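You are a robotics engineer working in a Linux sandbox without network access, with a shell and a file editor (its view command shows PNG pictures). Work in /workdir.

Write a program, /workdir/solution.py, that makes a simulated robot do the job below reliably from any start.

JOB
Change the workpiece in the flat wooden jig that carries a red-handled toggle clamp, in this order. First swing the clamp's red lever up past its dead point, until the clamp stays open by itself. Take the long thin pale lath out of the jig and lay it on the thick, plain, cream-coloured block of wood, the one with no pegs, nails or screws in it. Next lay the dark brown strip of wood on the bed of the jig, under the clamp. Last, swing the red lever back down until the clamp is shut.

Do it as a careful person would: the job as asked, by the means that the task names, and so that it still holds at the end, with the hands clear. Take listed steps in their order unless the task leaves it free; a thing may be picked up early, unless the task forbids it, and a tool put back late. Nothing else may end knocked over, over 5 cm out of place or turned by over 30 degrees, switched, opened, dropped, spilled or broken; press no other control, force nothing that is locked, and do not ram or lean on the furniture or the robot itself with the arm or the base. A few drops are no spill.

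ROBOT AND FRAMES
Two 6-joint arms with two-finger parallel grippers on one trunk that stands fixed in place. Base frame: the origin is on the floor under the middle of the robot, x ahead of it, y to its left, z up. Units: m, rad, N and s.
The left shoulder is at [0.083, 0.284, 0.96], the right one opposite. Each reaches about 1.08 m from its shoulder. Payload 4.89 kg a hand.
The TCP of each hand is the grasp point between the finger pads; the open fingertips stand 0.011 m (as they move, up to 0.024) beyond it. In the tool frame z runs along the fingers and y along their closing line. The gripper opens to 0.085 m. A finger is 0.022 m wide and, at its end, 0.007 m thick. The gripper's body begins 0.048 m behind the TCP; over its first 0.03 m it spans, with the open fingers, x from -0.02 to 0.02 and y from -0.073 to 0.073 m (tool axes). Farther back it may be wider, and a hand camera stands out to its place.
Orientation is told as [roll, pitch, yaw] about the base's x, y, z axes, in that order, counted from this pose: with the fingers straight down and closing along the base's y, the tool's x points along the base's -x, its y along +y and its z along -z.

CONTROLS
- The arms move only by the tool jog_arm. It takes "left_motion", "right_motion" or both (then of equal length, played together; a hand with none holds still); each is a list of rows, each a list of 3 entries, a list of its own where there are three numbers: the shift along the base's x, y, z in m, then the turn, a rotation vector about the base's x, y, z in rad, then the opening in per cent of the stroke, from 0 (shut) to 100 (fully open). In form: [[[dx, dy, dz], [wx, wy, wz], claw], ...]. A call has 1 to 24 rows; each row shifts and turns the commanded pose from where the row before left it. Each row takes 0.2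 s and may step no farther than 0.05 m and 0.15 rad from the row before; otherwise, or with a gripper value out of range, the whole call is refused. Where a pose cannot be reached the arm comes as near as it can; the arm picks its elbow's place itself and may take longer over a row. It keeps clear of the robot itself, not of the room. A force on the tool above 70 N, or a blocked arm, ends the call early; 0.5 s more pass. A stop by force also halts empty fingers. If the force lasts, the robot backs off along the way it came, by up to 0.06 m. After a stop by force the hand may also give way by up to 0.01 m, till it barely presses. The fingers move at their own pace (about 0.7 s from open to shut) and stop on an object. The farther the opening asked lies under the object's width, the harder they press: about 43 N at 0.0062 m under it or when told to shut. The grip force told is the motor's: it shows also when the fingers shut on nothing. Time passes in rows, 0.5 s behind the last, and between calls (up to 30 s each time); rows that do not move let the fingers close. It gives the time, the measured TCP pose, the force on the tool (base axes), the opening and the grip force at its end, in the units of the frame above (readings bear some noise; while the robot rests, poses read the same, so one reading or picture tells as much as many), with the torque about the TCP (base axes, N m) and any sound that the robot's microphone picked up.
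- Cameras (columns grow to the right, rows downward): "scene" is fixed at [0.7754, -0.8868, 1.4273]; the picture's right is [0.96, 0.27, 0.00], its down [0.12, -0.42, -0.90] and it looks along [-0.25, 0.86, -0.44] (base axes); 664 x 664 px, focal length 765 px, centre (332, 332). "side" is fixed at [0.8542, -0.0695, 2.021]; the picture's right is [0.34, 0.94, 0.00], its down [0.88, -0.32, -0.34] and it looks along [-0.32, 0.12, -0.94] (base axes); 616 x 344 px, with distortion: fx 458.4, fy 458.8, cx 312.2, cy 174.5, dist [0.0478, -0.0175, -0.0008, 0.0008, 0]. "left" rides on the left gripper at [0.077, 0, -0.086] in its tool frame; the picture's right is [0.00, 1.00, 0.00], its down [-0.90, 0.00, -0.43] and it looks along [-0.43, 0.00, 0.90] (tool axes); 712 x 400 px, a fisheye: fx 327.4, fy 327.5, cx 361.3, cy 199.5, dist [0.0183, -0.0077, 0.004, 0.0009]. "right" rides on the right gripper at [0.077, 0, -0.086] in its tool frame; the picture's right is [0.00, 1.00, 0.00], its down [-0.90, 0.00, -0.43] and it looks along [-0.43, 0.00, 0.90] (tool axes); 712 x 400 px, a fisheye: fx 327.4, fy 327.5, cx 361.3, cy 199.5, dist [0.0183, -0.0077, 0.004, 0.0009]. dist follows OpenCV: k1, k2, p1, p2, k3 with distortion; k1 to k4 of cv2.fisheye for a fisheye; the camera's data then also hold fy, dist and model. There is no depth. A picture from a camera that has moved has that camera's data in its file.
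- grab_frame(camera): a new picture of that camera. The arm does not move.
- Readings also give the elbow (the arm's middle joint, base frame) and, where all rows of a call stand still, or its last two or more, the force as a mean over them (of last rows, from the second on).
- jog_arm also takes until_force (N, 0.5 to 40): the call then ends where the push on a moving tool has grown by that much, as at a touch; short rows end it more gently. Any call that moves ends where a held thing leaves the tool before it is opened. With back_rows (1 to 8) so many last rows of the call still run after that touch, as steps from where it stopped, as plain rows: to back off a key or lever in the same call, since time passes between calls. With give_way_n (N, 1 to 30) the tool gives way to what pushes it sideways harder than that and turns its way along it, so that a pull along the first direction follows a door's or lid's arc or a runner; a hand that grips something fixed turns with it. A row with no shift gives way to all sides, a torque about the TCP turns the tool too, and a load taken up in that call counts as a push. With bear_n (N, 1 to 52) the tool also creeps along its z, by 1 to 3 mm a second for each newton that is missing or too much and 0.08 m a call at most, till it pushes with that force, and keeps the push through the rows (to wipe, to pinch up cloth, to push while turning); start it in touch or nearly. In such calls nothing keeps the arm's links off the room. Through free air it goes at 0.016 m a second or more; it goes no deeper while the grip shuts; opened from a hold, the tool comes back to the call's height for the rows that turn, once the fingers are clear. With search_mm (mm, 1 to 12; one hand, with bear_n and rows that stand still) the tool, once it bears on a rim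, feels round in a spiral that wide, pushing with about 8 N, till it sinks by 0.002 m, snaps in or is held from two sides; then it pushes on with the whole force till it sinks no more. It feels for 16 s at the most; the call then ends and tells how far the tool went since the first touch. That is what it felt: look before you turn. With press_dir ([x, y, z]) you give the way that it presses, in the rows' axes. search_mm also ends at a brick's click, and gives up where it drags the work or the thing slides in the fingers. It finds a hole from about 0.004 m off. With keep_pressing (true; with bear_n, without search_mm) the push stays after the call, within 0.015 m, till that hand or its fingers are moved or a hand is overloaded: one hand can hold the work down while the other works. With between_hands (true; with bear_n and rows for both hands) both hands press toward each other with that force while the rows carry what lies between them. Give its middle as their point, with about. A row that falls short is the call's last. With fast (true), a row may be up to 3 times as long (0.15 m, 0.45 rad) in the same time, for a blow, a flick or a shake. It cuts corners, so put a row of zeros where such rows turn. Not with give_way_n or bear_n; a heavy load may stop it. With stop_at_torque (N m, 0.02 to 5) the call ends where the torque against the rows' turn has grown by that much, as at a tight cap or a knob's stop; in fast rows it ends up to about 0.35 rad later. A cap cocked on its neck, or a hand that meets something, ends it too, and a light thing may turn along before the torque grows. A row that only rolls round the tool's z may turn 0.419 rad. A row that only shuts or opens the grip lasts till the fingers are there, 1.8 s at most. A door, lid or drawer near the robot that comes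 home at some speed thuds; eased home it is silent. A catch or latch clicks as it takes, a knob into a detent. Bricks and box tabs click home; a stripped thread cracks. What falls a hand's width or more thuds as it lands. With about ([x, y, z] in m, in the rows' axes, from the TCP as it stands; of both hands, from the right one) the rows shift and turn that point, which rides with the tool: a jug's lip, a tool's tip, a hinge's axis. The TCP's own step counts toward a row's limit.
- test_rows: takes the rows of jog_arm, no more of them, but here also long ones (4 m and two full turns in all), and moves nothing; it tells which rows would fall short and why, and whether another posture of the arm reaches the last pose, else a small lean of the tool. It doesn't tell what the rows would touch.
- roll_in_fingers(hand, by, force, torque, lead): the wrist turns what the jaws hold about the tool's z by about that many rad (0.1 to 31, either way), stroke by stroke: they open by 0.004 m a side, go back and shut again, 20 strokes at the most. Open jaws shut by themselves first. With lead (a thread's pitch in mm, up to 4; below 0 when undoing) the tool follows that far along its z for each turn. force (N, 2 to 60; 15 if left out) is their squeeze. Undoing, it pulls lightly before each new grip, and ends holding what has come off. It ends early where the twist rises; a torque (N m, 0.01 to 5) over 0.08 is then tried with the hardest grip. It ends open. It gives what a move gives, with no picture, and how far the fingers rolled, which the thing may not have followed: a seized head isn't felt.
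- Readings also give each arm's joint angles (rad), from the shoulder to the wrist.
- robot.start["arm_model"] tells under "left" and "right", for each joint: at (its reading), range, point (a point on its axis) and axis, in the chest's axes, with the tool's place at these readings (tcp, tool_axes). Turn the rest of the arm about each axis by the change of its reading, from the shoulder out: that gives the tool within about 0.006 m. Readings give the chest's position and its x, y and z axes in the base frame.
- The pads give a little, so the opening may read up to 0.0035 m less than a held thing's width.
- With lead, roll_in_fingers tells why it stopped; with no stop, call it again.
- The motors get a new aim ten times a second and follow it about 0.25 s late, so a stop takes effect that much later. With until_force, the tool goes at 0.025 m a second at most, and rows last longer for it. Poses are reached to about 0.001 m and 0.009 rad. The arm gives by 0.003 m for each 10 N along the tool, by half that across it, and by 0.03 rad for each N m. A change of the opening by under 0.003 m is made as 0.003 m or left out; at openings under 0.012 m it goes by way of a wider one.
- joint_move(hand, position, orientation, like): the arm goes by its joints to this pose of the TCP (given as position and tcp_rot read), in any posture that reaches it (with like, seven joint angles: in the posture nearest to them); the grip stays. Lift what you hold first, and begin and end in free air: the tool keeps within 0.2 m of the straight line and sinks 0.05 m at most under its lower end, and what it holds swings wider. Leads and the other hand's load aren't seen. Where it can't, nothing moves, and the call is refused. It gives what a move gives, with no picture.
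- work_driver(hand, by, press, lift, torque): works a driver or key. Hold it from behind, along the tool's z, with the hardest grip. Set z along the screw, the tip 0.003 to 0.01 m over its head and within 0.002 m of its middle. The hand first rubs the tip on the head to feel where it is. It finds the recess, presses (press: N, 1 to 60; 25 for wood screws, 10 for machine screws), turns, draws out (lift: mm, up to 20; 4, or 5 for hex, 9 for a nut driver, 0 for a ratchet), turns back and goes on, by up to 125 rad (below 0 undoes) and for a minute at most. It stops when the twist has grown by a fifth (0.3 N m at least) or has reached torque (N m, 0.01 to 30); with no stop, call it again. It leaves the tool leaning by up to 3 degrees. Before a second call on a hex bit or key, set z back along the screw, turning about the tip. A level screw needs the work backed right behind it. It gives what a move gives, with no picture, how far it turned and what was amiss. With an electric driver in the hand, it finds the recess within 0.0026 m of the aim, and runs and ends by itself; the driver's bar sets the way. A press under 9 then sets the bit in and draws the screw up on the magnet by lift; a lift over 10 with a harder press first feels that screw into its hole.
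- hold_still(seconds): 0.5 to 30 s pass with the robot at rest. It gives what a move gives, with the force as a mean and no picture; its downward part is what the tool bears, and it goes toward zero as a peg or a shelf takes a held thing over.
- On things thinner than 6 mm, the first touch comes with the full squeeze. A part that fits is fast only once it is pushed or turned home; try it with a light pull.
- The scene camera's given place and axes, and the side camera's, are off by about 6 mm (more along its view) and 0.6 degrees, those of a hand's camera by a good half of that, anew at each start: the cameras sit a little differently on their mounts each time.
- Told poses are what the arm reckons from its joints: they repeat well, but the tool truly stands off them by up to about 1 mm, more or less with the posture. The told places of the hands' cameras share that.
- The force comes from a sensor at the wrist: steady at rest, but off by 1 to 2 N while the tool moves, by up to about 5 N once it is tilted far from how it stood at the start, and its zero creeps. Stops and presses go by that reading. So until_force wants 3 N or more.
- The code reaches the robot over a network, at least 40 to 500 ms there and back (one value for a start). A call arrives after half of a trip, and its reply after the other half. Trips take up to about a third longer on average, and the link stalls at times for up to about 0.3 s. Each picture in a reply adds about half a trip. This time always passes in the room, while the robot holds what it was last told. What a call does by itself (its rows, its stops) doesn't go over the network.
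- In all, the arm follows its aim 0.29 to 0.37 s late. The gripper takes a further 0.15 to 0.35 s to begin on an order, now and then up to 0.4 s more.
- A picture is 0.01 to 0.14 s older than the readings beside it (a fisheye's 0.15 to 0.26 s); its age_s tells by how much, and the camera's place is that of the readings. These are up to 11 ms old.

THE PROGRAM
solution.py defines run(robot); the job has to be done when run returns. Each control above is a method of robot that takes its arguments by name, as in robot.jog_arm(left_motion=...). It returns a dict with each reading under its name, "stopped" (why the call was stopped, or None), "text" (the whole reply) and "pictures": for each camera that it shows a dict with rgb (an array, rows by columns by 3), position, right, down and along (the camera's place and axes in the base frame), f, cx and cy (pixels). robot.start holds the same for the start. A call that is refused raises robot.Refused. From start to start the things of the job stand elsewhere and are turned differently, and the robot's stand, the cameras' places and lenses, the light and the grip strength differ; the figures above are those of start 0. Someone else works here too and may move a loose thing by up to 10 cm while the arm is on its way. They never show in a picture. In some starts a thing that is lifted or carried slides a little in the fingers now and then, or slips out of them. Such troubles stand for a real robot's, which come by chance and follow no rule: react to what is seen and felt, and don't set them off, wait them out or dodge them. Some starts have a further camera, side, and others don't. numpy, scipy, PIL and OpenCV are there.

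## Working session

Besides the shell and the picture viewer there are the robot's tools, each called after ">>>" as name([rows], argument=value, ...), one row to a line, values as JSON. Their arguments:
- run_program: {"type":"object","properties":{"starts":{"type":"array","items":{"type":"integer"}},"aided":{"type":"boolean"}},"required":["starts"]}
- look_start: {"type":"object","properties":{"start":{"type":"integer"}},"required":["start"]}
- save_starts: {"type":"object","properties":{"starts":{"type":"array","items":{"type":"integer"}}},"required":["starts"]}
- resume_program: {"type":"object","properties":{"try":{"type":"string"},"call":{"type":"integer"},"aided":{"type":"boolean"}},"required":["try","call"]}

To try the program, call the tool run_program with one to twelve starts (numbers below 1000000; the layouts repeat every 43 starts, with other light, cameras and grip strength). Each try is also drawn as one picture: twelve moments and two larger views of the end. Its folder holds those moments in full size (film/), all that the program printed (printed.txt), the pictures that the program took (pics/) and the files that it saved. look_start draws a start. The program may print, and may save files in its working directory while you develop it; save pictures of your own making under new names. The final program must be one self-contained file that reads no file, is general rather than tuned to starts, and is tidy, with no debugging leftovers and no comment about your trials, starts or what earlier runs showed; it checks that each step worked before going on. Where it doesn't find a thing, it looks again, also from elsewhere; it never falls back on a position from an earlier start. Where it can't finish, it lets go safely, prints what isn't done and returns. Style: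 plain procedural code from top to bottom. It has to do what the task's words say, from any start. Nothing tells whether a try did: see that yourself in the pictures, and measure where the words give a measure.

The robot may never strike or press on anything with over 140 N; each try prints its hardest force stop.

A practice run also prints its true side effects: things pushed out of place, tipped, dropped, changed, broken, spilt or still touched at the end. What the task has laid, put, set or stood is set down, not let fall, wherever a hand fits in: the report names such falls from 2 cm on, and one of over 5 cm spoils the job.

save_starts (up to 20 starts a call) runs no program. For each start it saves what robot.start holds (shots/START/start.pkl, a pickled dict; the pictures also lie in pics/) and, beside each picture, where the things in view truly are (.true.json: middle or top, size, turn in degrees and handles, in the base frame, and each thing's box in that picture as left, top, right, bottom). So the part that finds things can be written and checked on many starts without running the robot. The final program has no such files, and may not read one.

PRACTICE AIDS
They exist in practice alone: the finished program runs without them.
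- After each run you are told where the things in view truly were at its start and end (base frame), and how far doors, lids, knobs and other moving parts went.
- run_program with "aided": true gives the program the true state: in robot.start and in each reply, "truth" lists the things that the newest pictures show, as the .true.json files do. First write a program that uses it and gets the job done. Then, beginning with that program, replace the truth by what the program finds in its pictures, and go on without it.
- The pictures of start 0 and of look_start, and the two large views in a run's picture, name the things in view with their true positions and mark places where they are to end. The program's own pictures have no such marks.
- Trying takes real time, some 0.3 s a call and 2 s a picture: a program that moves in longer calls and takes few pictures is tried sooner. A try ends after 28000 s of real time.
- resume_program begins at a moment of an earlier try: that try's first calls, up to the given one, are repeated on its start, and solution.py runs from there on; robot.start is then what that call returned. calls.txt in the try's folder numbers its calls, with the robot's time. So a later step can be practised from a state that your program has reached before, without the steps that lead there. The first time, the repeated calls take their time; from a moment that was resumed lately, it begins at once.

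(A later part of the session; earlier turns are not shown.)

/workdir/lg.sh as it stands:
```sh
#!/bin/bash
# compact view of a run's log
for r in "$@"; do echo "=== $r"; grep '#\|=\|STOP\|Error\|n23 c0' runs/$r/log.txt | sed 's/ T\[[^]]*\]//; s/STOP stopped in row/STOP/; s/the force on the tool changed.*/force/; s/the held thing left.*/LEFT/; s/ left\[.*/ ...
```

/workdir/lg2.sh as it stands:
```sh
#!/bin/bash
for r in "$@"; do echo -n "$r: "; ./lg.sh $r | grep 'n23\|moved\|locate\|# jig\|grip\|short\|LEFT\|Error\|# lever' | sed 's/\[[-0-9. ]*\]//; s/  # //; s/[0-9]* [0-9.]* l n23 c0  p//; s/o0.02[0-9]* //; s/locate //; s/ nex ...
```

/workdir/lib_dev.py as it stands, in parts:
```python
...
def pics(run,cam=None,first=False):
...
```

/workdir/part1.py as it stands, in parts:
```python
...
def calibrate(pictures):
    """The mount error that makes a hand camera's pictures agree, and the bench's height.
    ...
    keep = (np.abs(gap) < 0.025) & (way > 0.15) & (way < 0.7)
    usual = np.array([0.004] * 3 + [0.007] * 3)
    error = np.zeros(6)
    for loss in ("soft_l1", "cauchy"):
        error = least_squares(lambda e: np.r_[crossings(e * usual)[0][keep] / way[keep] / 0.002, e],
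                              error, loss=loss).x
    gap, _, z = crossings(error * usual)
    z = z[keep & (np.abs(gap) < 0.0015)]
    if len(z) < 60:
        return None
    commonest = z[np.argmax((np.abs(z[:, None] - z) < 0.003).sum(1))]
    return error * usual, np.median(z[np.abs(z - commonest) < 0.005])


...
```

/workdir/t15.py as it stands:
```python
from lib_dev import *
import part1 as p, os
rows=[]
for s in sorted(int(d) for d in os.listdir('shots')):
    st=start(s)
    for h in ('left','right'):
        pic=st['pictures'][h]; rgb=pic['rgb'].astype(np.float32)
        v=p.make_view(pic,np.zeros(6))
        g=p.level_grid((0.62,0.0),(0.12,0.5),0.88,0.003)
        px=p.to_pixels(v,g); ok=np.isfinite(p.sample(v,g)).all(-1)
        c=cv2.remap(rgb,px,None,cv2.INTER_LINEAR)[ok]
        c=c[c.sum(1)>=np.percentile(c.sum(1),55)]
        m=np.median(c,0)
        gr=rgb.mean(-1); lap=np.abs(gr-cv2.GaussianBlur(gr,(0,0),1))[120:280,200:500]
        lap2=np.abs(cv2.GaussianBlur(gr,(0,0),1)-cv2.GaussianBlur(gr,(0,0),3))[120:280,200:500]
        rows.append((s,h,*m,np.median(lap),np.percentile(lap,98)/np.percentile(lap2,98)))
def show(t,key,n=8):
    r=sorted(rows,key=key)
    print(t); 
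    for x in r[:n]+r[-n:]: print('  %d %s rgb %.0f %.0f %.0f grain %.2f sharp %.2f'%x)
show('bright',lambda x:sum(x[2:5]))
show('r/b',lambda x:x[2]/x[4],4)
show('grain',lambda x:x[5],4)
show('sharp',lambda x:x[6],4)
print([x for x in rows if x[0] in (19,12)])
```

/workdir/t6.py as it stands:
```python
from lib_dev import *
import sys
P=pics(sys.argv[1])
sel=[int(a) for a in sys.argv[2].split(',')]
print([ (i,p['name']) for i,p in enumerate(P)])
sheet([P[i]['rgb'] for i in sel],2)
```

```bash
cd /workdir && ./lg.sh 012_start108 012_start88 012_start56; ./lg2.sh 012_start28 012_start94 012_start48 012_start29 012_start96 012_start58 012_start31 012_start54 012_start27; python3 t6.py 012_start88 5,6,15,16,17,18,19,20 | tail -c 300
```

```text
=== 012_start108
  = lever ([0.714, 0.1, 0.97], -0.0)
  = pine lath ([0.74, 0.04, 0.908], -90.0, 0)
  = maple rail ([0.573, -0.32, 0.897], -89.0, 0)
  = walnut offcut ([0.749, 0.281, 0.891], 8.0, 0)
  # rough jig [0.8281 0.1008 0.8804 -0.0002] 0.607
  # jig [0.8281 0.1008 0.8804 0.0000] 0.613 0.881 0.879
  # found [0.5734 -0.3191 0.9154 1.5816] 0.309 [0.7482 0.2810 0.9024 0.1456] 0.660
76 184.6 l n23 c0  p[0.7934, 0.0995, 1.101] F[-14.7, -5.2, -12.1] o0.0221 g42  
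  = lever ([0.822, 0.1, 1.071], 80.0)
  # lever 80.000
  # locate lath [0.7402 0.0406 0.9184 1.5716] 0.430 next 0
  # locate block [0.5734 -0.3191 0.9154 1.5919] 0.109 next 0
  # locate block [0.5729 -0.3193 0.9154 1.5961] 0.124 next 0
  # locate block [0.5718 -0.3185 0.9154 1.5919] 0.208 next 0
=== 012_start88
  = lever ([0.714, 0.1, 0.97], -0.0)
  = pine lath ([0.74, 0.04, 0.908], -90.0, 0)
  = maple rail ([0.571, -0.242, 0.897], 91.0, 0)
  = walnut offcut ([0.666, 0.262, 0.891], 5.0, 0)
  # rough jig [0.8269 0.1016 0.8802 -0.0002] 0.512
  # jig [0.8271 0.1014 0.8802 -0.0006] 0.533 0.880 0.880
  # found [0.5703 -0.2404 0.9152 1.5795] 0.344 [0.6664 0.2621 0.9022 0.0879] 0.636
32 84.4 l n23 c0  p[0.7928, 0.0998, 1.101] F[-15.7, -6.6, -14.6] o0.0218 g38  
  = lever ([0.822, 0.1, 1.071], 80.0)
  # lever 80.000
  # locate lath [0.7393 0.0408 0.9182 1.5636] 0.432 next 0
  # locate block [0.5697 -0.2410 0.9152 1.6065] 0.166 next 0
  # locate block [0.5698 -0.2403 0.9152 1.5733] 0.177 next 0
  # locate block [0.5707 -0.2409 0.9152 1.5774] 0.210 next 0
=== 012_start56
  = lever ([0.664, 0.2, 0.97], -0.0)
  = pine lath ([0.69, 0.14, 0.908], -90.0, 0)
  = maple rail ([0.539, -0.029, 0.897], -97.0, 0)
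  = walnut offcut ([0.558, 0.298, 0.891], -112.0, 0)
  # rough jig [0.7774 0.1998 0.8803 -0.0020] 0.644
  # jig [0.7776 0.1999 0.8803 -0.0018] 0.641 0.880 0.880
  # found [0.5381 -0.0284 0.9153 1.4468] 0.211 [0.5586 0.2980 0.9023 1.1875] 0.677
  # rough jig [0.7779 0.1994 0.8799 -0.0012] 0.634
  # jig [0.7775 0.1999 0.8799 -0.0002] 0.633 0.880 0.880
  # found [0.5381 -0.0281 0.9149 1.4426] 0.271 [0.5581 0.2977 0.9019 1.1925] 0.697
58 150.6 l n23 c0  p[0.7428, 0.1999, 1.103] F[-9.0, -2.6, -21.0] o0.0221 g30  
  = lever ([0.772, 0.2, 1.071], 80.0)
  # lever 80.000
  # locate lath [0.6894 0.1405 0.9179 1.5600] 0.382 next 0.217
  # locate block [0.5380 -0.0282 0.9149 1.4468] 0.463 next 0
  # grip right 0 -0.009
  # moved? lath 0.418
  # locate lath [0.6892 0.1401 0.9179 1.5584] 0.378 next 0.224
  # locate block [0.5379 -0.0282 0.9149 1.4447] 0.465 next 0
  # grip right 0 -0.008
  = pine lath ([0.62, 0.111, 0.936], -90.0, 0)
  # moved? block 0.225
98 242.1 r n24 c0 u4 p[0.6349, 0.1198, 0.9279] F[0.4, 0.0, 0.6] o0.0401 g30 STOP 19 : force
  = pine lath ([0.635, 0.127, 0.908], -90.0, 0)
  # locate lath [0.6342 0.1282 0.9179 1.5633] 0.451 next 0.236
  # locate block [0.5379 -0.0282 0.9149 1.4468] 0.469 next 0
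  # grip right 0 0.000
  # moved? lath 0.488
121 295.7 r n24 c0 u4 p[0.538, -0.0283, 0.94] F[-0.6, -0.7, 0.7] o0.0401 g30 STOP 12 : force
  = pine lath ([0.538, -0.028, 0.925], -97.0, 0)
  # locate lath [0.5371 -0.0280 0.9349 1.4450] 0.441 next 0.270
  # locate strip [0.5569 0.2983 0.9019 1.1800] 0.606 next 0.208
  # grip left 0 0
  # moved? strip 0.528
143 349.5 l n20 c0 u4 p[0.6343, 0.1283, 0.9229] F[-0.6, 0.2, 0.3] o0.0317 g30 STOP 10 : force
  # short -0.001
145 355.0 l n15 c0 u4 p[0.6945, 0.1277, 0.9233] F[-0.9, -0.7, 0.6] o0.0317 g30 STOP 5 : force
  = walnut offcut ([0.694, 0.128, 0.909], -90.0, 0)
  # locate strip [0.6934 0.1275 0.9199 1.5715] 0.371 next 0.335
157 383.4 l n23 c0  p[0.6315, 0.1998, 0.9946] F[17.2, -1.9, 10.5] o0.0221 g30  
  = lever ([0.664, 0.2, 0.97], -0.0)
  # lever -0.500
  # locate strip [0.6937 0.1278 0.9199 1.5690] 0.346 next 0.328
  # locate lath [0.5367 -0.0280 0.9349 1.4450] 0.461 next 0.242
012_start28: jig 0.608 0.880 0.880;[0.7932, 0.2002, 1.1029] F[-9.3, -3.4, -12.2] g24 ;lever 79.000;lath 0.424/0;block 0.242/0;block 0.308/0;grip right 0 -0.009;?lath 0.526;?block 0.531;lath 0.311/0.147;strip 0.686/0.379;grip left 0 0;?strip 0.142;strip 0.688/0.353;grip left 0 0;?strip 0.704;short 0.000;strip 0.356/0;[0.6789, 0.2, 0.9904] F[9.8, -2.7, 4.2] g23 ;lever -1.500;strip 0.334/0;lath 0.322/0.160;
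012_start94: jig 0.650 0.881 0.879;[0.743, 0.1986, 1.1003] F[-19.1, 7.2, -24.1] g38 ;lever 80.000;lath 0.382/0.218;block 0.409/0;grip right 0 -0.008;?lath 0.664;?block 0.830;lath 0.372/0.206;strip 0.637/0.300;grip left 0 0;?strip 0.489;short -0.000;strip 0.375/0;[0.6342, 0.1989, 0.9955] F[19.5, 3.7, 11.9] g38 ;lever -1.000;strip 0.336/0.023;lath 0.380/0.210;
012_start48: jig 0.557 0.881 0.880;[0.7932, 0.0495, 1.1039] F[-10.1, -3.1, -14.2] g33 ;lever 79.500;lath 0.377/0.234;block 0.266/0.118;block 0.302/0;grip right 0 -0.007;?lath 0.561;?block 0.646;lath 0.270/0.144;lath 0.355/0.214;strip 0.595/0.296;grip left 0 0;?strip 0.759;short 0.007;short 0.012;strip 0.415/0;[0.6788, 0.0499, 0.992] F[13.2, -11.5, 1.7] g33 ;lever -1.000;strip 0.386/0;lath 0.357/0.190;
012_start29: jig 0.578 0.880 0.879;[0.8419, 0.1999, 1.0992] F[-22.3, 2.1, -33.3] g41 ;lever 80.000;lath 0.361/0.230;block 0.448/0;grip left -0.120 -0.008;?lath 0.688;short 0.006;?block 0.854;lath 0.327/0.172;strip 0.673/0.385;grip left 0 0;?strip 0.511;short -0.000;strip 0.363/0;[0.7386, 0.2, 0.9995] F[34.7, -5.5, 17.6] g41 ;lever -1.000;strip 0.321/0.026;lath 0.305/0.167;
012_start96: jig 0.561 0.880 0.880;[0.7931, 0.0999, 1.1009] F[-15.8, -5.4, -15.4] g28 ;lever 79.000;lath 0.378/0.219;block 0.433/0;grip right 0 -0.007;?lath 0.612;?block 0.775;lath 0.370/0.198;strip 0.566/0.296;grip left 0 0;?strip 0.628;short -0.000;strip 0.378/0;[0.6814, 0.1002, 0.9916] F[10.2, -10.2, 1.8] g27 ;lever -0.500;strip 0.333/0.027;lath 0.381/0.209;
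012_start58: jig 0.585 0.881 0.880;[0.7938, 0.1494, 1.1065] F[-7.2, 3.6, -15.6] g21 ;lever 78.500;lath 0.372/0.208;block 0.377/0;grip right 0 -0.007;?lath 0.600;?block 0.753;lath 0.350/0.174;strip 0.658/0.334;grip left 0 0;?strip 0.670;short 0.001;strip 0.380/0;[0.6803, 0.1494, 0.992] F[8.5, 5.9, 1.1] g21 ;lever -0.500;strip 0.332/0.034;lath 0.355/0.177;
012_start31: jig 0.603 0.881 0.880;[0.7435, 0.1996, 1.1017] F[-13.3, -2.5, -27.1] g31 ;lever 79.500;lath 0.331/0.214;block 0.507/0;grip right 0 -0.008;?lath 0.663;?block 0.848;lath 0.334/0.155;strip 0.666/0.353;grip left 0 0;?strip 0.723;short 0.001;strip 0.396/0;[0.6324, 0.2001, 0.9942] F[14.4, -6.9, 8.8] g31 ;lever -0.500;strip 0.356/0;lath 0.333/0.166;
012_start54: jig 0.607 0.880 0.880;[0.744, 0.1, 1.1052] F[-10.1, 2.4, -22.4] g22 ;lever 80.500;lath 0.357/0.260;block 0.470/0;grip right 0 -0.007;?lath 0.565;?block 0.805;lath 0.408/0.219;strip 0.665/0.253;grip left 0 0;?strip 0.208;strip 0.697/0.370;grip left 0 0;?strip 0.656;short 0.009;short 0.009;strip 0.405/0;[0.6311, 0.1003, 0.9939] F[14.5, -5.5, 6.7] g22 ;lever -0.500;strip 0.348/0.017;lath 0.417/0.228;
012_start27: jig 0.598 0.880 0.880;[0.7432, 0.1499, 1.1028] F[-8.7, -3.0, -18.9] g31 ;lever 80.000;lath 0.385/0.241;block 0.580/0;grip right 0 -0.008;?lath 0.607;?block 0.834;lath 0.433/0.270;strip 0.641/0.268;grip left 0 0;?strip 0.541;short 0.001;strip 0.380/0;[0.6307, 0.1498, 0.9937] F[15.5, -0.6, 7.4] g31 ;lever -0.500;strip 0.337/0;lath 0.435/0.269;
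ft'), (5, '018_right'), (6, '021_right'), (7, '023_right'), (8, '026_right'), (9, '028_right'), (10, '032_left'), (11, '035_left'), (12, '048_left'), (13, '050_left'), (14, '053_left'), (15, '057_right'), (16, '060_right'), (17, '062_right'), (18, '065_right'), (19, '067_right'), (20, '070_right')]
```

View /workdir/pics/m.png

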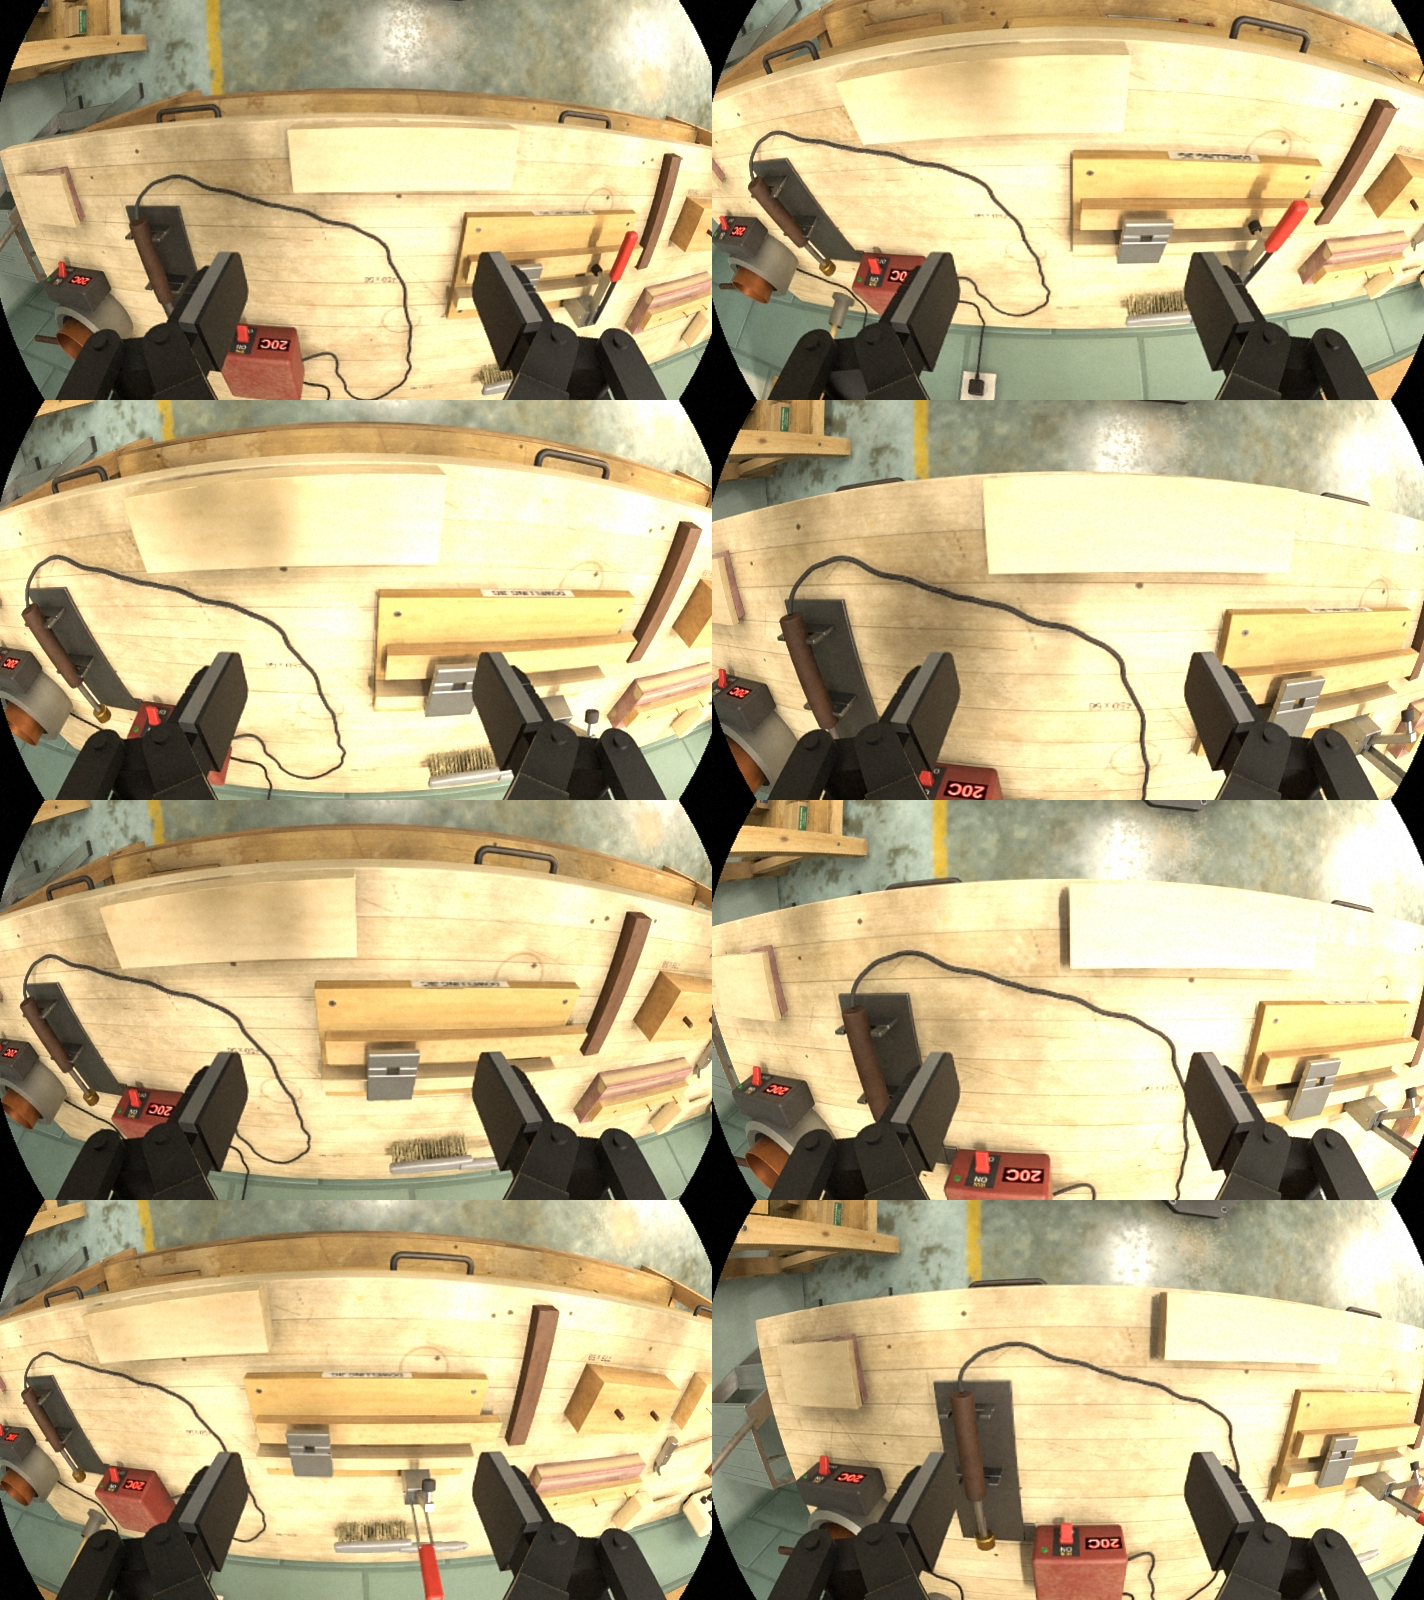

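```bash
cd /workdir && cat > t16.py <<'E'
from ds import *
import part1 as p, sys, inspect
src=inspect.getsource(p.calibrate).replace("if len(z) < 60:","print('   n',len(matches),len(z),end='');\n    if len(z) < 5:")
exec(src,p.__dict__)
for run,groups in (('012_start108',range(6)),('012_start88',(0,1)),('012_start28',(0,1)),('012_start58',(0,1)),('012_start96',(0,1)),('012_start56',(0,1))):
    P=pics(run)
    for g in groups:
        pp=P[5*g:5*g+5]
        print(run,pp[0]['name'],end=''); r=p.calibrate(pp); print('  ',np.round(r[0]*1000,1),round(r[1],4))
E
python3 t16.py; python3 t6.py 012_start108 5,6,7,8,9,0 | tail -c 10
```

```text
012_start108 003_left   n 1055 546   [ 2.9  1.6  2.3  0.6 -2.3  2.4] 0.8805
012_start108 017_right   n 512 24   [ 1.9  1.4  4.8 -6.5  1.7 -2.9] 0.8803
012_start108 031_left   n 1079 496   [ 3.   1.6  2.5  1.  -2.1  2. ] 0.8801
012_start108 045_right   n 884 52   [ 1.2  1.3  4.5 -5.5  3.9 -4.1] 0.8789
012_start108 059_left   n 1094 534   [ 2.6  1.9  1.9  0.5 -1.1  2. ] 0.8814
012_start108 073_right   n 533 68   [ 2.1  1.7  4.6 -4.5  2.4 -1.3] 0.8794
012_start88 004_left   n 695 351   [ 1.5  1.2  1.8 -4.9  5.1  5.5] 0.8803
012_start88 018_right   n 676 78   [-0.1  0.   7.3 -5.5  9.  -1.6] 0.8801
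012_start28 004_left   n 861 309   [ 2.3 -0.6 -0.3 -2.7 -4.8 -2.6] 0.88
012_start28 018_right   n 830 246   [ 1.  -0.8  7.3 -8.3  1.8 -4.8] 0.8799
012_start58 004_left   n 1012 407   [-1.   0.1 -9.7  3.3  2.1  6.2] 0.8807
012_start58 018_right   n 557 180   [ 0.2  1.8  3.8 -3.8  2.3  7.6] 0.8801
012_start96 003_left   n 530 214   [-2.3 -0.8 -5.6 -6.1  5.1  0.9] 0.8795
012_start96 017_right   n 1219 473   [ 2.1 -2.3  3.8 -5.4 -3.5  1.2] 0.88
012_start56 003_left   n 617 187   [-4.9  0.8  4.4 -3.6  2.5 -2.2] 0.8804
012_start56 018_right   n 652 276   [ 1.6 -0.9 -9.2 -2.3  3.2 -1.6] 0.8802
_right')]
```

View /workdir/pics/m.png

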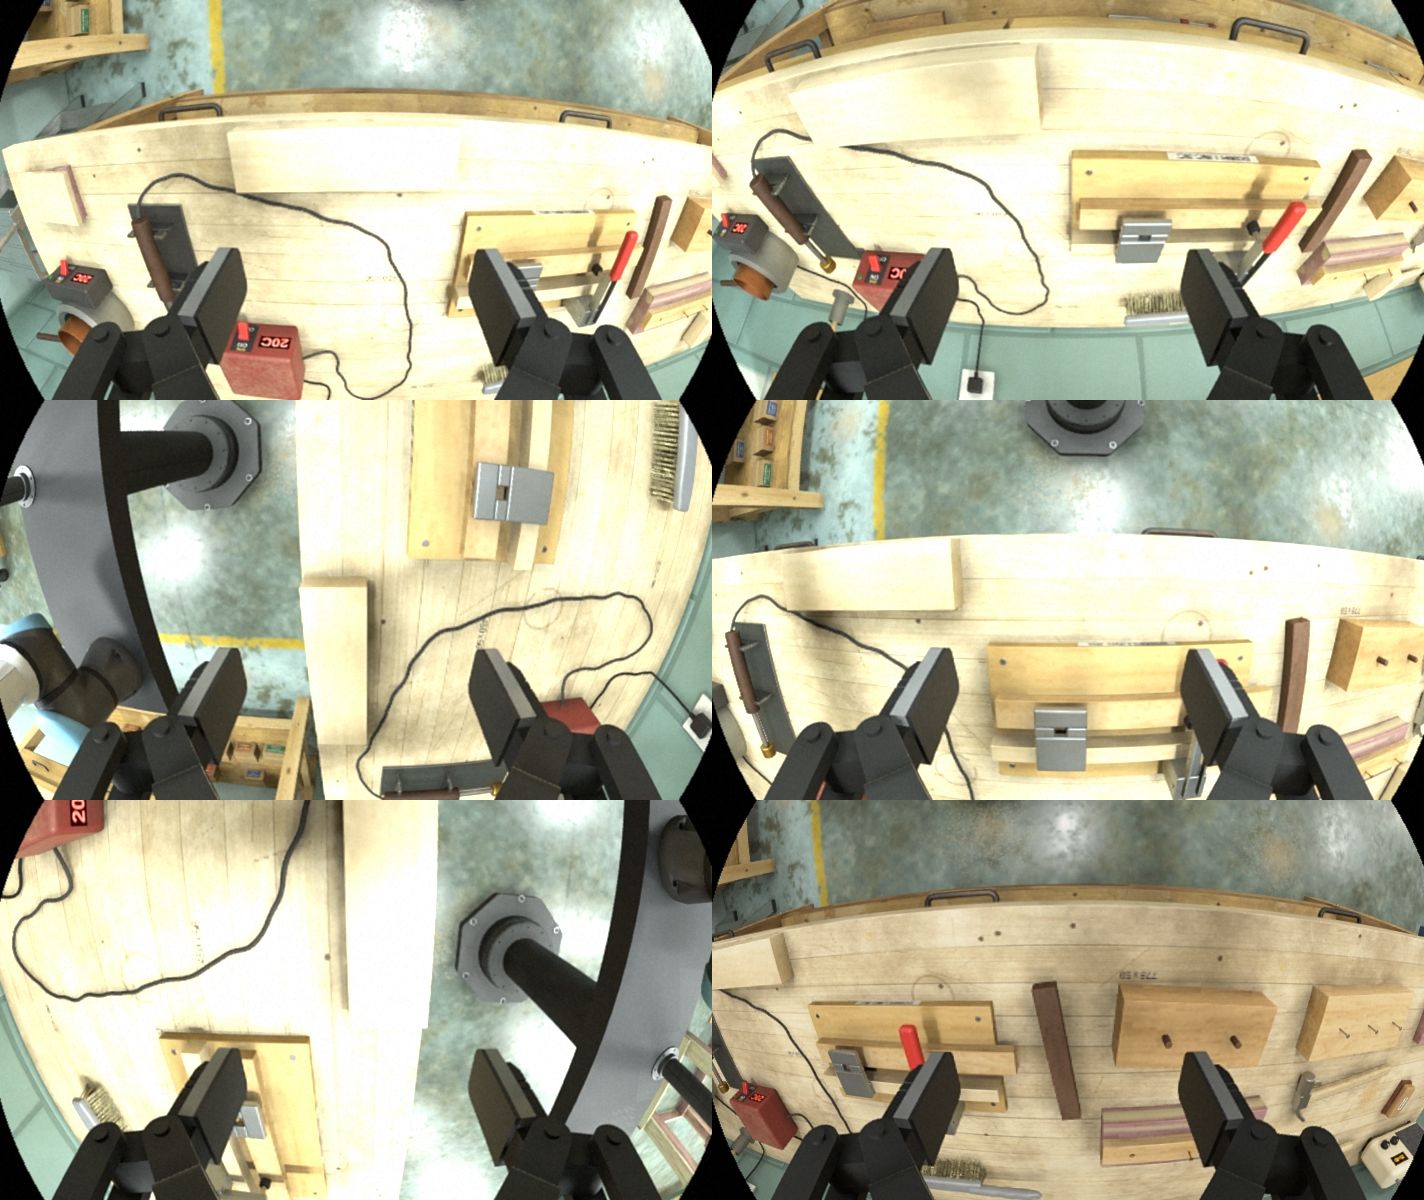

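>>> save_starts(starts=[114,115,116,117,129,130,131,132,133,134,135,136,137,138,139,140,141,142,143,144])

```text
shots/114: start.pkl, pics/000_scene.true.json, pics/000_right.true.json, pics/000_left.true.json, pics/000_side.true.json
shots/115: start.pkl, pics/000_scene.true.json, pics/000_right.true.json, pics/000_left.true.json, pics/000_side.true.json
shots/116: start.pkl, pics/000_scene.true.json, pics/000_right.true.json, pics/000_left.true.json, pics/000_side.true.json
shots/117: start.pkl, pics/000_scene.true.json, pics/000_right.true.json, pics/000_left.true.json, pics/000_side.true.json
shots/129: start.pkl, pics/000_scene.true.json, pics/000_right.true.json, pics/000_left.true.json, pics/000_side.true.json
shots/130: start.pkl, pics/000_scene.true.json, pics/000_right.true.json, pics/000_left.true.json, pics/000_side.true.json
shots/131: start.pkl, pics/000_scene.true.json, pics/000_right.true.json, pics/000_left.true.json, pics/000_side.true.json
shots/132: start.pkl, pics/000_scene.true.json, pics/000_right.true.json, pics/000_left.true.json, pics/000_side.true.json
shots/133: start.pkl, pics/000_scene.true.json, pics/000_right.true.json, pics/000_left.true.json, pics/000_side.true.json
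shots/134: start.pkl, pics/000_scene.true.json, pics/000_right.true.json, pics/000_left.true.json, pics/000_side.true.json
shots/135: start.pkl, pics/000_scene.true.json, pics/000_right.true.json, pics/000_left.true.json, pics/000_side.true.json
shots/136: start.pkl, pics/000_scene.true.json, pics/000_right.true.json, pics/000_left.true.json, pics/000_side.true.json
shots/137: start.pkl, pics/000_scene.true.json, pics/000_right.true.json, pics/000_left.true.json, pics/000_side.true.json
shots/138: start.pkl, pics/000_scene.true.json, pics/000_right.true.json, pics/000_left.true.json, pics/000_side.true.json
shots/139: start.pkl, pics/000_scene.true.json, pics/000_right.true.json, pics/000_left.true.json, pics/000_side.true.json
shots/140: start.pkl, pics/000_scene.true.json, pics/000_right.true.json, pics/000_left.true.json, pics/000_side.true.json
shots/141: start.pkl, pics/000_scene.true.json, pics/000_right.true.json, pics/000_left.true.json, pics/000_side.true.json
shots/142: start.pkl, pics/000_scene.true.json, pics/000_right.true.json, pics/000_left.true.json, pics/000_side.true.json
shots/143: start.pkl, pics/000_scene.true.json, pics/000_right.true.json, pics/000_left.true.json, pics/000_side.true.json
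shots/144: start.pkl, pics/000_scene.true.json, pics/000_right.true.json, pics/000_left.true.json, pics/000_side.true.json
```

>>> save_starts(starts=[145,146,147,148,149,150,151,152,153,154,155,156,157,158,159,160,172,173,174,175])

```text
shots/145: start.pkl, pics/000_scene.true.json, pics/000_right.true.json, pics/000_left.true.json, pics/000_side.true.json
shots/146: start.pkl, pics/000_scene.true.json, pics/000_right.true.json, pics/000_left.true.json, pics/000_side.true.json
shots/147: start.pkl, pics/000_scene.true.json, pics/000_right.true.json, pics/000_left.true.json, pics/000_side.true.json
shots/148: start.pkl, pics/000_scene.true.json, pics/000_right.true.json, pics/000_left.true.json, pics/000_side.true.json
shots/149: start.pkl, pics/000_scene.true.json, pics/000_right.true.json, pics/000_left.true.json, pics/000_side.true.json
shots/150: start.pkl, pics/000_scene.true.json, pics/000_right.true.json, pics/000_left.true.json, pics/000_side.true.json
shots/151: start.pkl, pics/000_scene.true.json, pics/000_right.true.json, pics/000_left.true.json, pics/000_side.true.json
shots/152: start.pkl, pics/000_scene.true.json, pics/000_right.true.json, pics/000_left.true.json, pics/000_side.true.json
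shots/153: start.pkl, pics/000_scene.true.json, pics/000_right.true.json, pics/000_left.true.json, pics/000_side.true.json
shots/154: start.pkl, pics/000_scene.true.json, pics/000_right.true.json, pics/000_left.true.json, pics/000_side.true.json
shots/155: start.pkl, pics/000_scene.true.json, pics/000_right.true.json, pics/000_left.true.json, pics/000_side.true.json
shots/156: start.pkl, pics/000_scene.true.json, pics/000_right.true.json, pics/000_left.true.json, pics/000_side.true.json
shots/157: start.pkl, pics/000_scene.true.json, pics/000_right.true.json, pics/000_left.true.json, pics/000_side.true.json
shots/158: start.pkl, pics/000_scene.true.json, pics/000_right.true.json, pics/000_left.true.json, pics/000_side.true.json
shots/159: start.pkl, pics/000_scene.true.json, pics/000_right.true.json, pics/000_left.true.json, pics/000_side.true.json
shots/160: start.pkl, pics/000_scene.true.json, pics/000_right.true.json, pics/000_left.true.json, pics/000_side.true.json
shots/172: start.pkl, pics/000_scene.true.json, pics/000_right.true.json, pics/000_left.true.json, pics/000_side.true.json
shots/173: start.pkl, pics/000_scene.true.json, pics/000_right.true.json, pics/000_left.true.json, pics/000_side.true.json
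shots/174: start.pkl, pics/000_scene.true.json, pics/000_right.true.json, pics/000_left.true.json, pics/000_side.true.json
shots/175: start.pkl, pics/000_scene.true.json, pics/000_right.true.json, pics/000_left.true.json, pics/000_side.true.json
```

>>> save_starts(starts=[176,177,178,179,180,181,182,183,184,185,186,187,188,189,190,191,192,193,194,195])

```text
shots/176: start.pkl, pics/000_scene.true.json, pics/000_right.true.json, pics/000_left.true.json, pics/000_side.true.json
shots/177: start.pkl, pics/000_scene.true.json, pics/000_right.true.json, pics/000_left.true.json, pics/000_side.true.json
shots/178: start.pkl, pics/000_scene.true.json, pics/000_right.true.json, pics/000_left.true.json, pics/000_side.true.json
shots/179: start.pkl, pics/000_scene.true.json, pics/000_right.true.json, pics/000_left.true.json, pics/000_side.true.json
shots/180: start.pkl, pics/000_scene.true.json, pics/000_right.true.json, pics/000_left.true.json, pics/000_side.true.json
shots/181: start.pkl, pics/000_scene.true.json, pics/000_right.true.json, pics/000_left.true.json, pics/000_side.true.json
shots/182: start.pkl, pics/000_scene.true.json, pics/000_right.true.json, pics/000_left.true.json, pics/000_side.true.json
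shots/183: start.pkl, pics/000_scene.true.json, pics/000_right.true.json, pics/000_left.true.json, pics/000_side.true.json
shots/184: start.pkl, pics/000_scene.true.json, pics/000_right.true.json, pics/000_left.true.json, pics/000_side.true.json
shots/185: start.pkl, pics/000_scene.true.json, pics/000_right.true.json, pics/000_left.true.json, pics/000_side.true.json
shots/186: start.pkl, pics/000_scene.true.json, pics/000_right.true.json, pics/000_left.true.json, pics/000_side.true.json
shots/187: start.pkl, pics/000_scene.true.json, pics/000_right.true.json, pics/000_left.true.json, pics/000_side.true.json
shots/188: start.pkl, pics/000_scene.true.json, pics/000_right.true.json, pics/000_left.true.json, pics/000_side.true.json
shots/189: start.pkl, pics/000_scene.true.json, pics/000_right.true.json, pics/000_left.true.json, pics/000_side.true.json
shots/190: start.pkl, pics/000_scene.true.json, pics/000_right.true.json, pics/000_left.true.json, pics/000_side.true.json
shots/191: start.pkl, pics/000_scene.true.json, pics/000_right.true.json, pics/000_left.true.json, pics/000_side.true.json
shots/192: start.pkl, pics/000_scene.true.json, pics/000_right.true.json, pics/000_left.true.json, pics/000_side.true.json
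shots/193: start.pkl, pics/000_scene.true.json, pics/000_right.true.json, pics/000_left.true.json, pics/000_side.true.json
shots/194: start.pkl, pics/000_scene.true.json, pics/000_right.true.json, pics/000_left.true.json, pics/000_side.true.json
shots/195: start.pkl, pics/000_scene.true.json, pics/000_right.true.json, pics/000_left.true.json, pics/000_side.true.json
```

```bash
cd /workdir && cat >> t15.py <<'E'
print('left only'); 
for x in sorted([r for r in rows if r[1]=='left'],key=lambda x:-sum(x[2:5]))[:6]: print('  %d %s rgb %.0f %.0f %.0f grain %.2f sharp %.2f'%x)
print('left cast'); 
r=sorted([r for r in rows if r[1]=='left'],key=lambda x:x[2]/x[4])
for x in r[:3]+r[-3:]: print('  %d %s rgb %.0f %.0f %.0f grain %.2f sharp %.2f'%x)
E
sed -i '/^print(\[x for x in rows/d' t15.py; python3 t15.py
```

```text
bright
  145 right rgb 134 117 92 grain 1.15 sharp 0.53
  54 left rgb 158 134 99 grain 1.46 sharp 0.51
  4 left rgb 145 138 111 grain 0.99 sharp 0.64
  7 left rgb 159 141 106 grain 0.81 sharp 0.38
  173 left rgb 168 144 109 grain 1.04 sharp 0.50
  195 left rgb 163 146 114 grain 1.16 sharp 0.59
  70 left rgb 164 147 115 grain 1.13 sharp 0.44
  91 left rgb 164 149 118 grain 1.04 sharp 0.42
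  180 right rgb 250 235 194 grain 1.22 sharp 0.52
  3 right rgb 254 239 196 grain 1.29 sharp 0.39
  19 right rgb 251 241 199 grain 1.23 sharp 0.45
  133 right rgb 254 244 196 grain 1.67 sharp 0.62
  88 right rgb 255 254 197 grain 1.42 sharp 0.58
  5 right rgb 255 253 212 grain 1.10 sharp 0.66
  28 right rgb 254 254 228 grain 1.20 sharp 0.61
  108 right rgb 255 255 238 grain 0.92 sharp 0.52
r/b
  108 right rgb 255 255 238 grain 0.92 sharp 0.52
  187 right rgb 211 221 197 grain 1.10 sharp 0.50
  56 right rgb 208 218 191 grain 0.97 sharp 0.38
  91 right rgb 181 190 165 grain 1.06 sharp 0.54
  173 right rgb 205 168 124 grain 1.27 sharp 0.62
  89 right rgb 233 187 133 grain 1.30 sharp 0.48
  29 right rgb 254 199 137 grain 0.95 sharp 0.53
  48 right rgb 230 170 120 grain 0.97 sharp 0.41
grain
  58 right rgb 226 205 169 grain 0.72 sharp 0.33
  71 right rgb 177 161 128 grain 0.73 sharp 0.37
  47 right rgb 176 179 157 grain 0.73 sharp 0.39
  97 right rgb 172 159 123 grain 0.75 sharp 0.42
  92 left rgb 219 200 161 grain 1.86 sharp 0.70
  58 left rgb 218 205 171 grain 1.99 sharp 0.62
  94 left rgb 252 234 192 grain 2.03 sharp 0.65
  188 left rgb 201 183 142 grain 2.04 sharp 0.68
sharp
  96 left rgb 217 192 151 grain 0.80 sharp 0.33
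  58 right rgb 226 205 169 grain 0.72 sharp 0.33
  31 left rgb 185 165 129 grain 0.83 sharp 0.35
  190 right rgb 222 210 173 grain 0.83 sharp 0.35
  186 left rgb 190 174 141 grain 1.45 sharp 0.73
  143 left rgb 186 167 130 grain 1.50 sharp 0.73
  65 left rgb 214 198 152 grain 1.86 sharp 0.75
  6 left rgb 190 173 139 grain 1.60 sharp 0.77
left only
  94 left rgb 252 234 192 grain 2.03 sharp 0.65
  99 left rgb 252 232 187 grain 1.57 sharp 0.47
  159 left rgb 248 229 183 grain 1.48 sharp 0.49
  71 left rgb 246 225 183 grain 1.84 sharp 0.54
  177 left rgb 246 226 180 grain 1.70 sharp 0.59
  5 left rgb 240 227 185 grain 1.50 sharp 0.51
left cast
  187 left rgb 196 196 167 grain 1.58 sharp 0.50
  191 left rgb 214 213 177 grain 1.62 sharp 0.38
  25 left rgb 216 210 178 grain 1.21 sharp 0.55
  112 left rgb 198 167 124 grain 1.76 sharp 0.52
  54 left rgb 158 134 99 grain 1.46 sharp 0.51
  135 left rgb 191 156 115 grain 0.93 sharp 0.47
```

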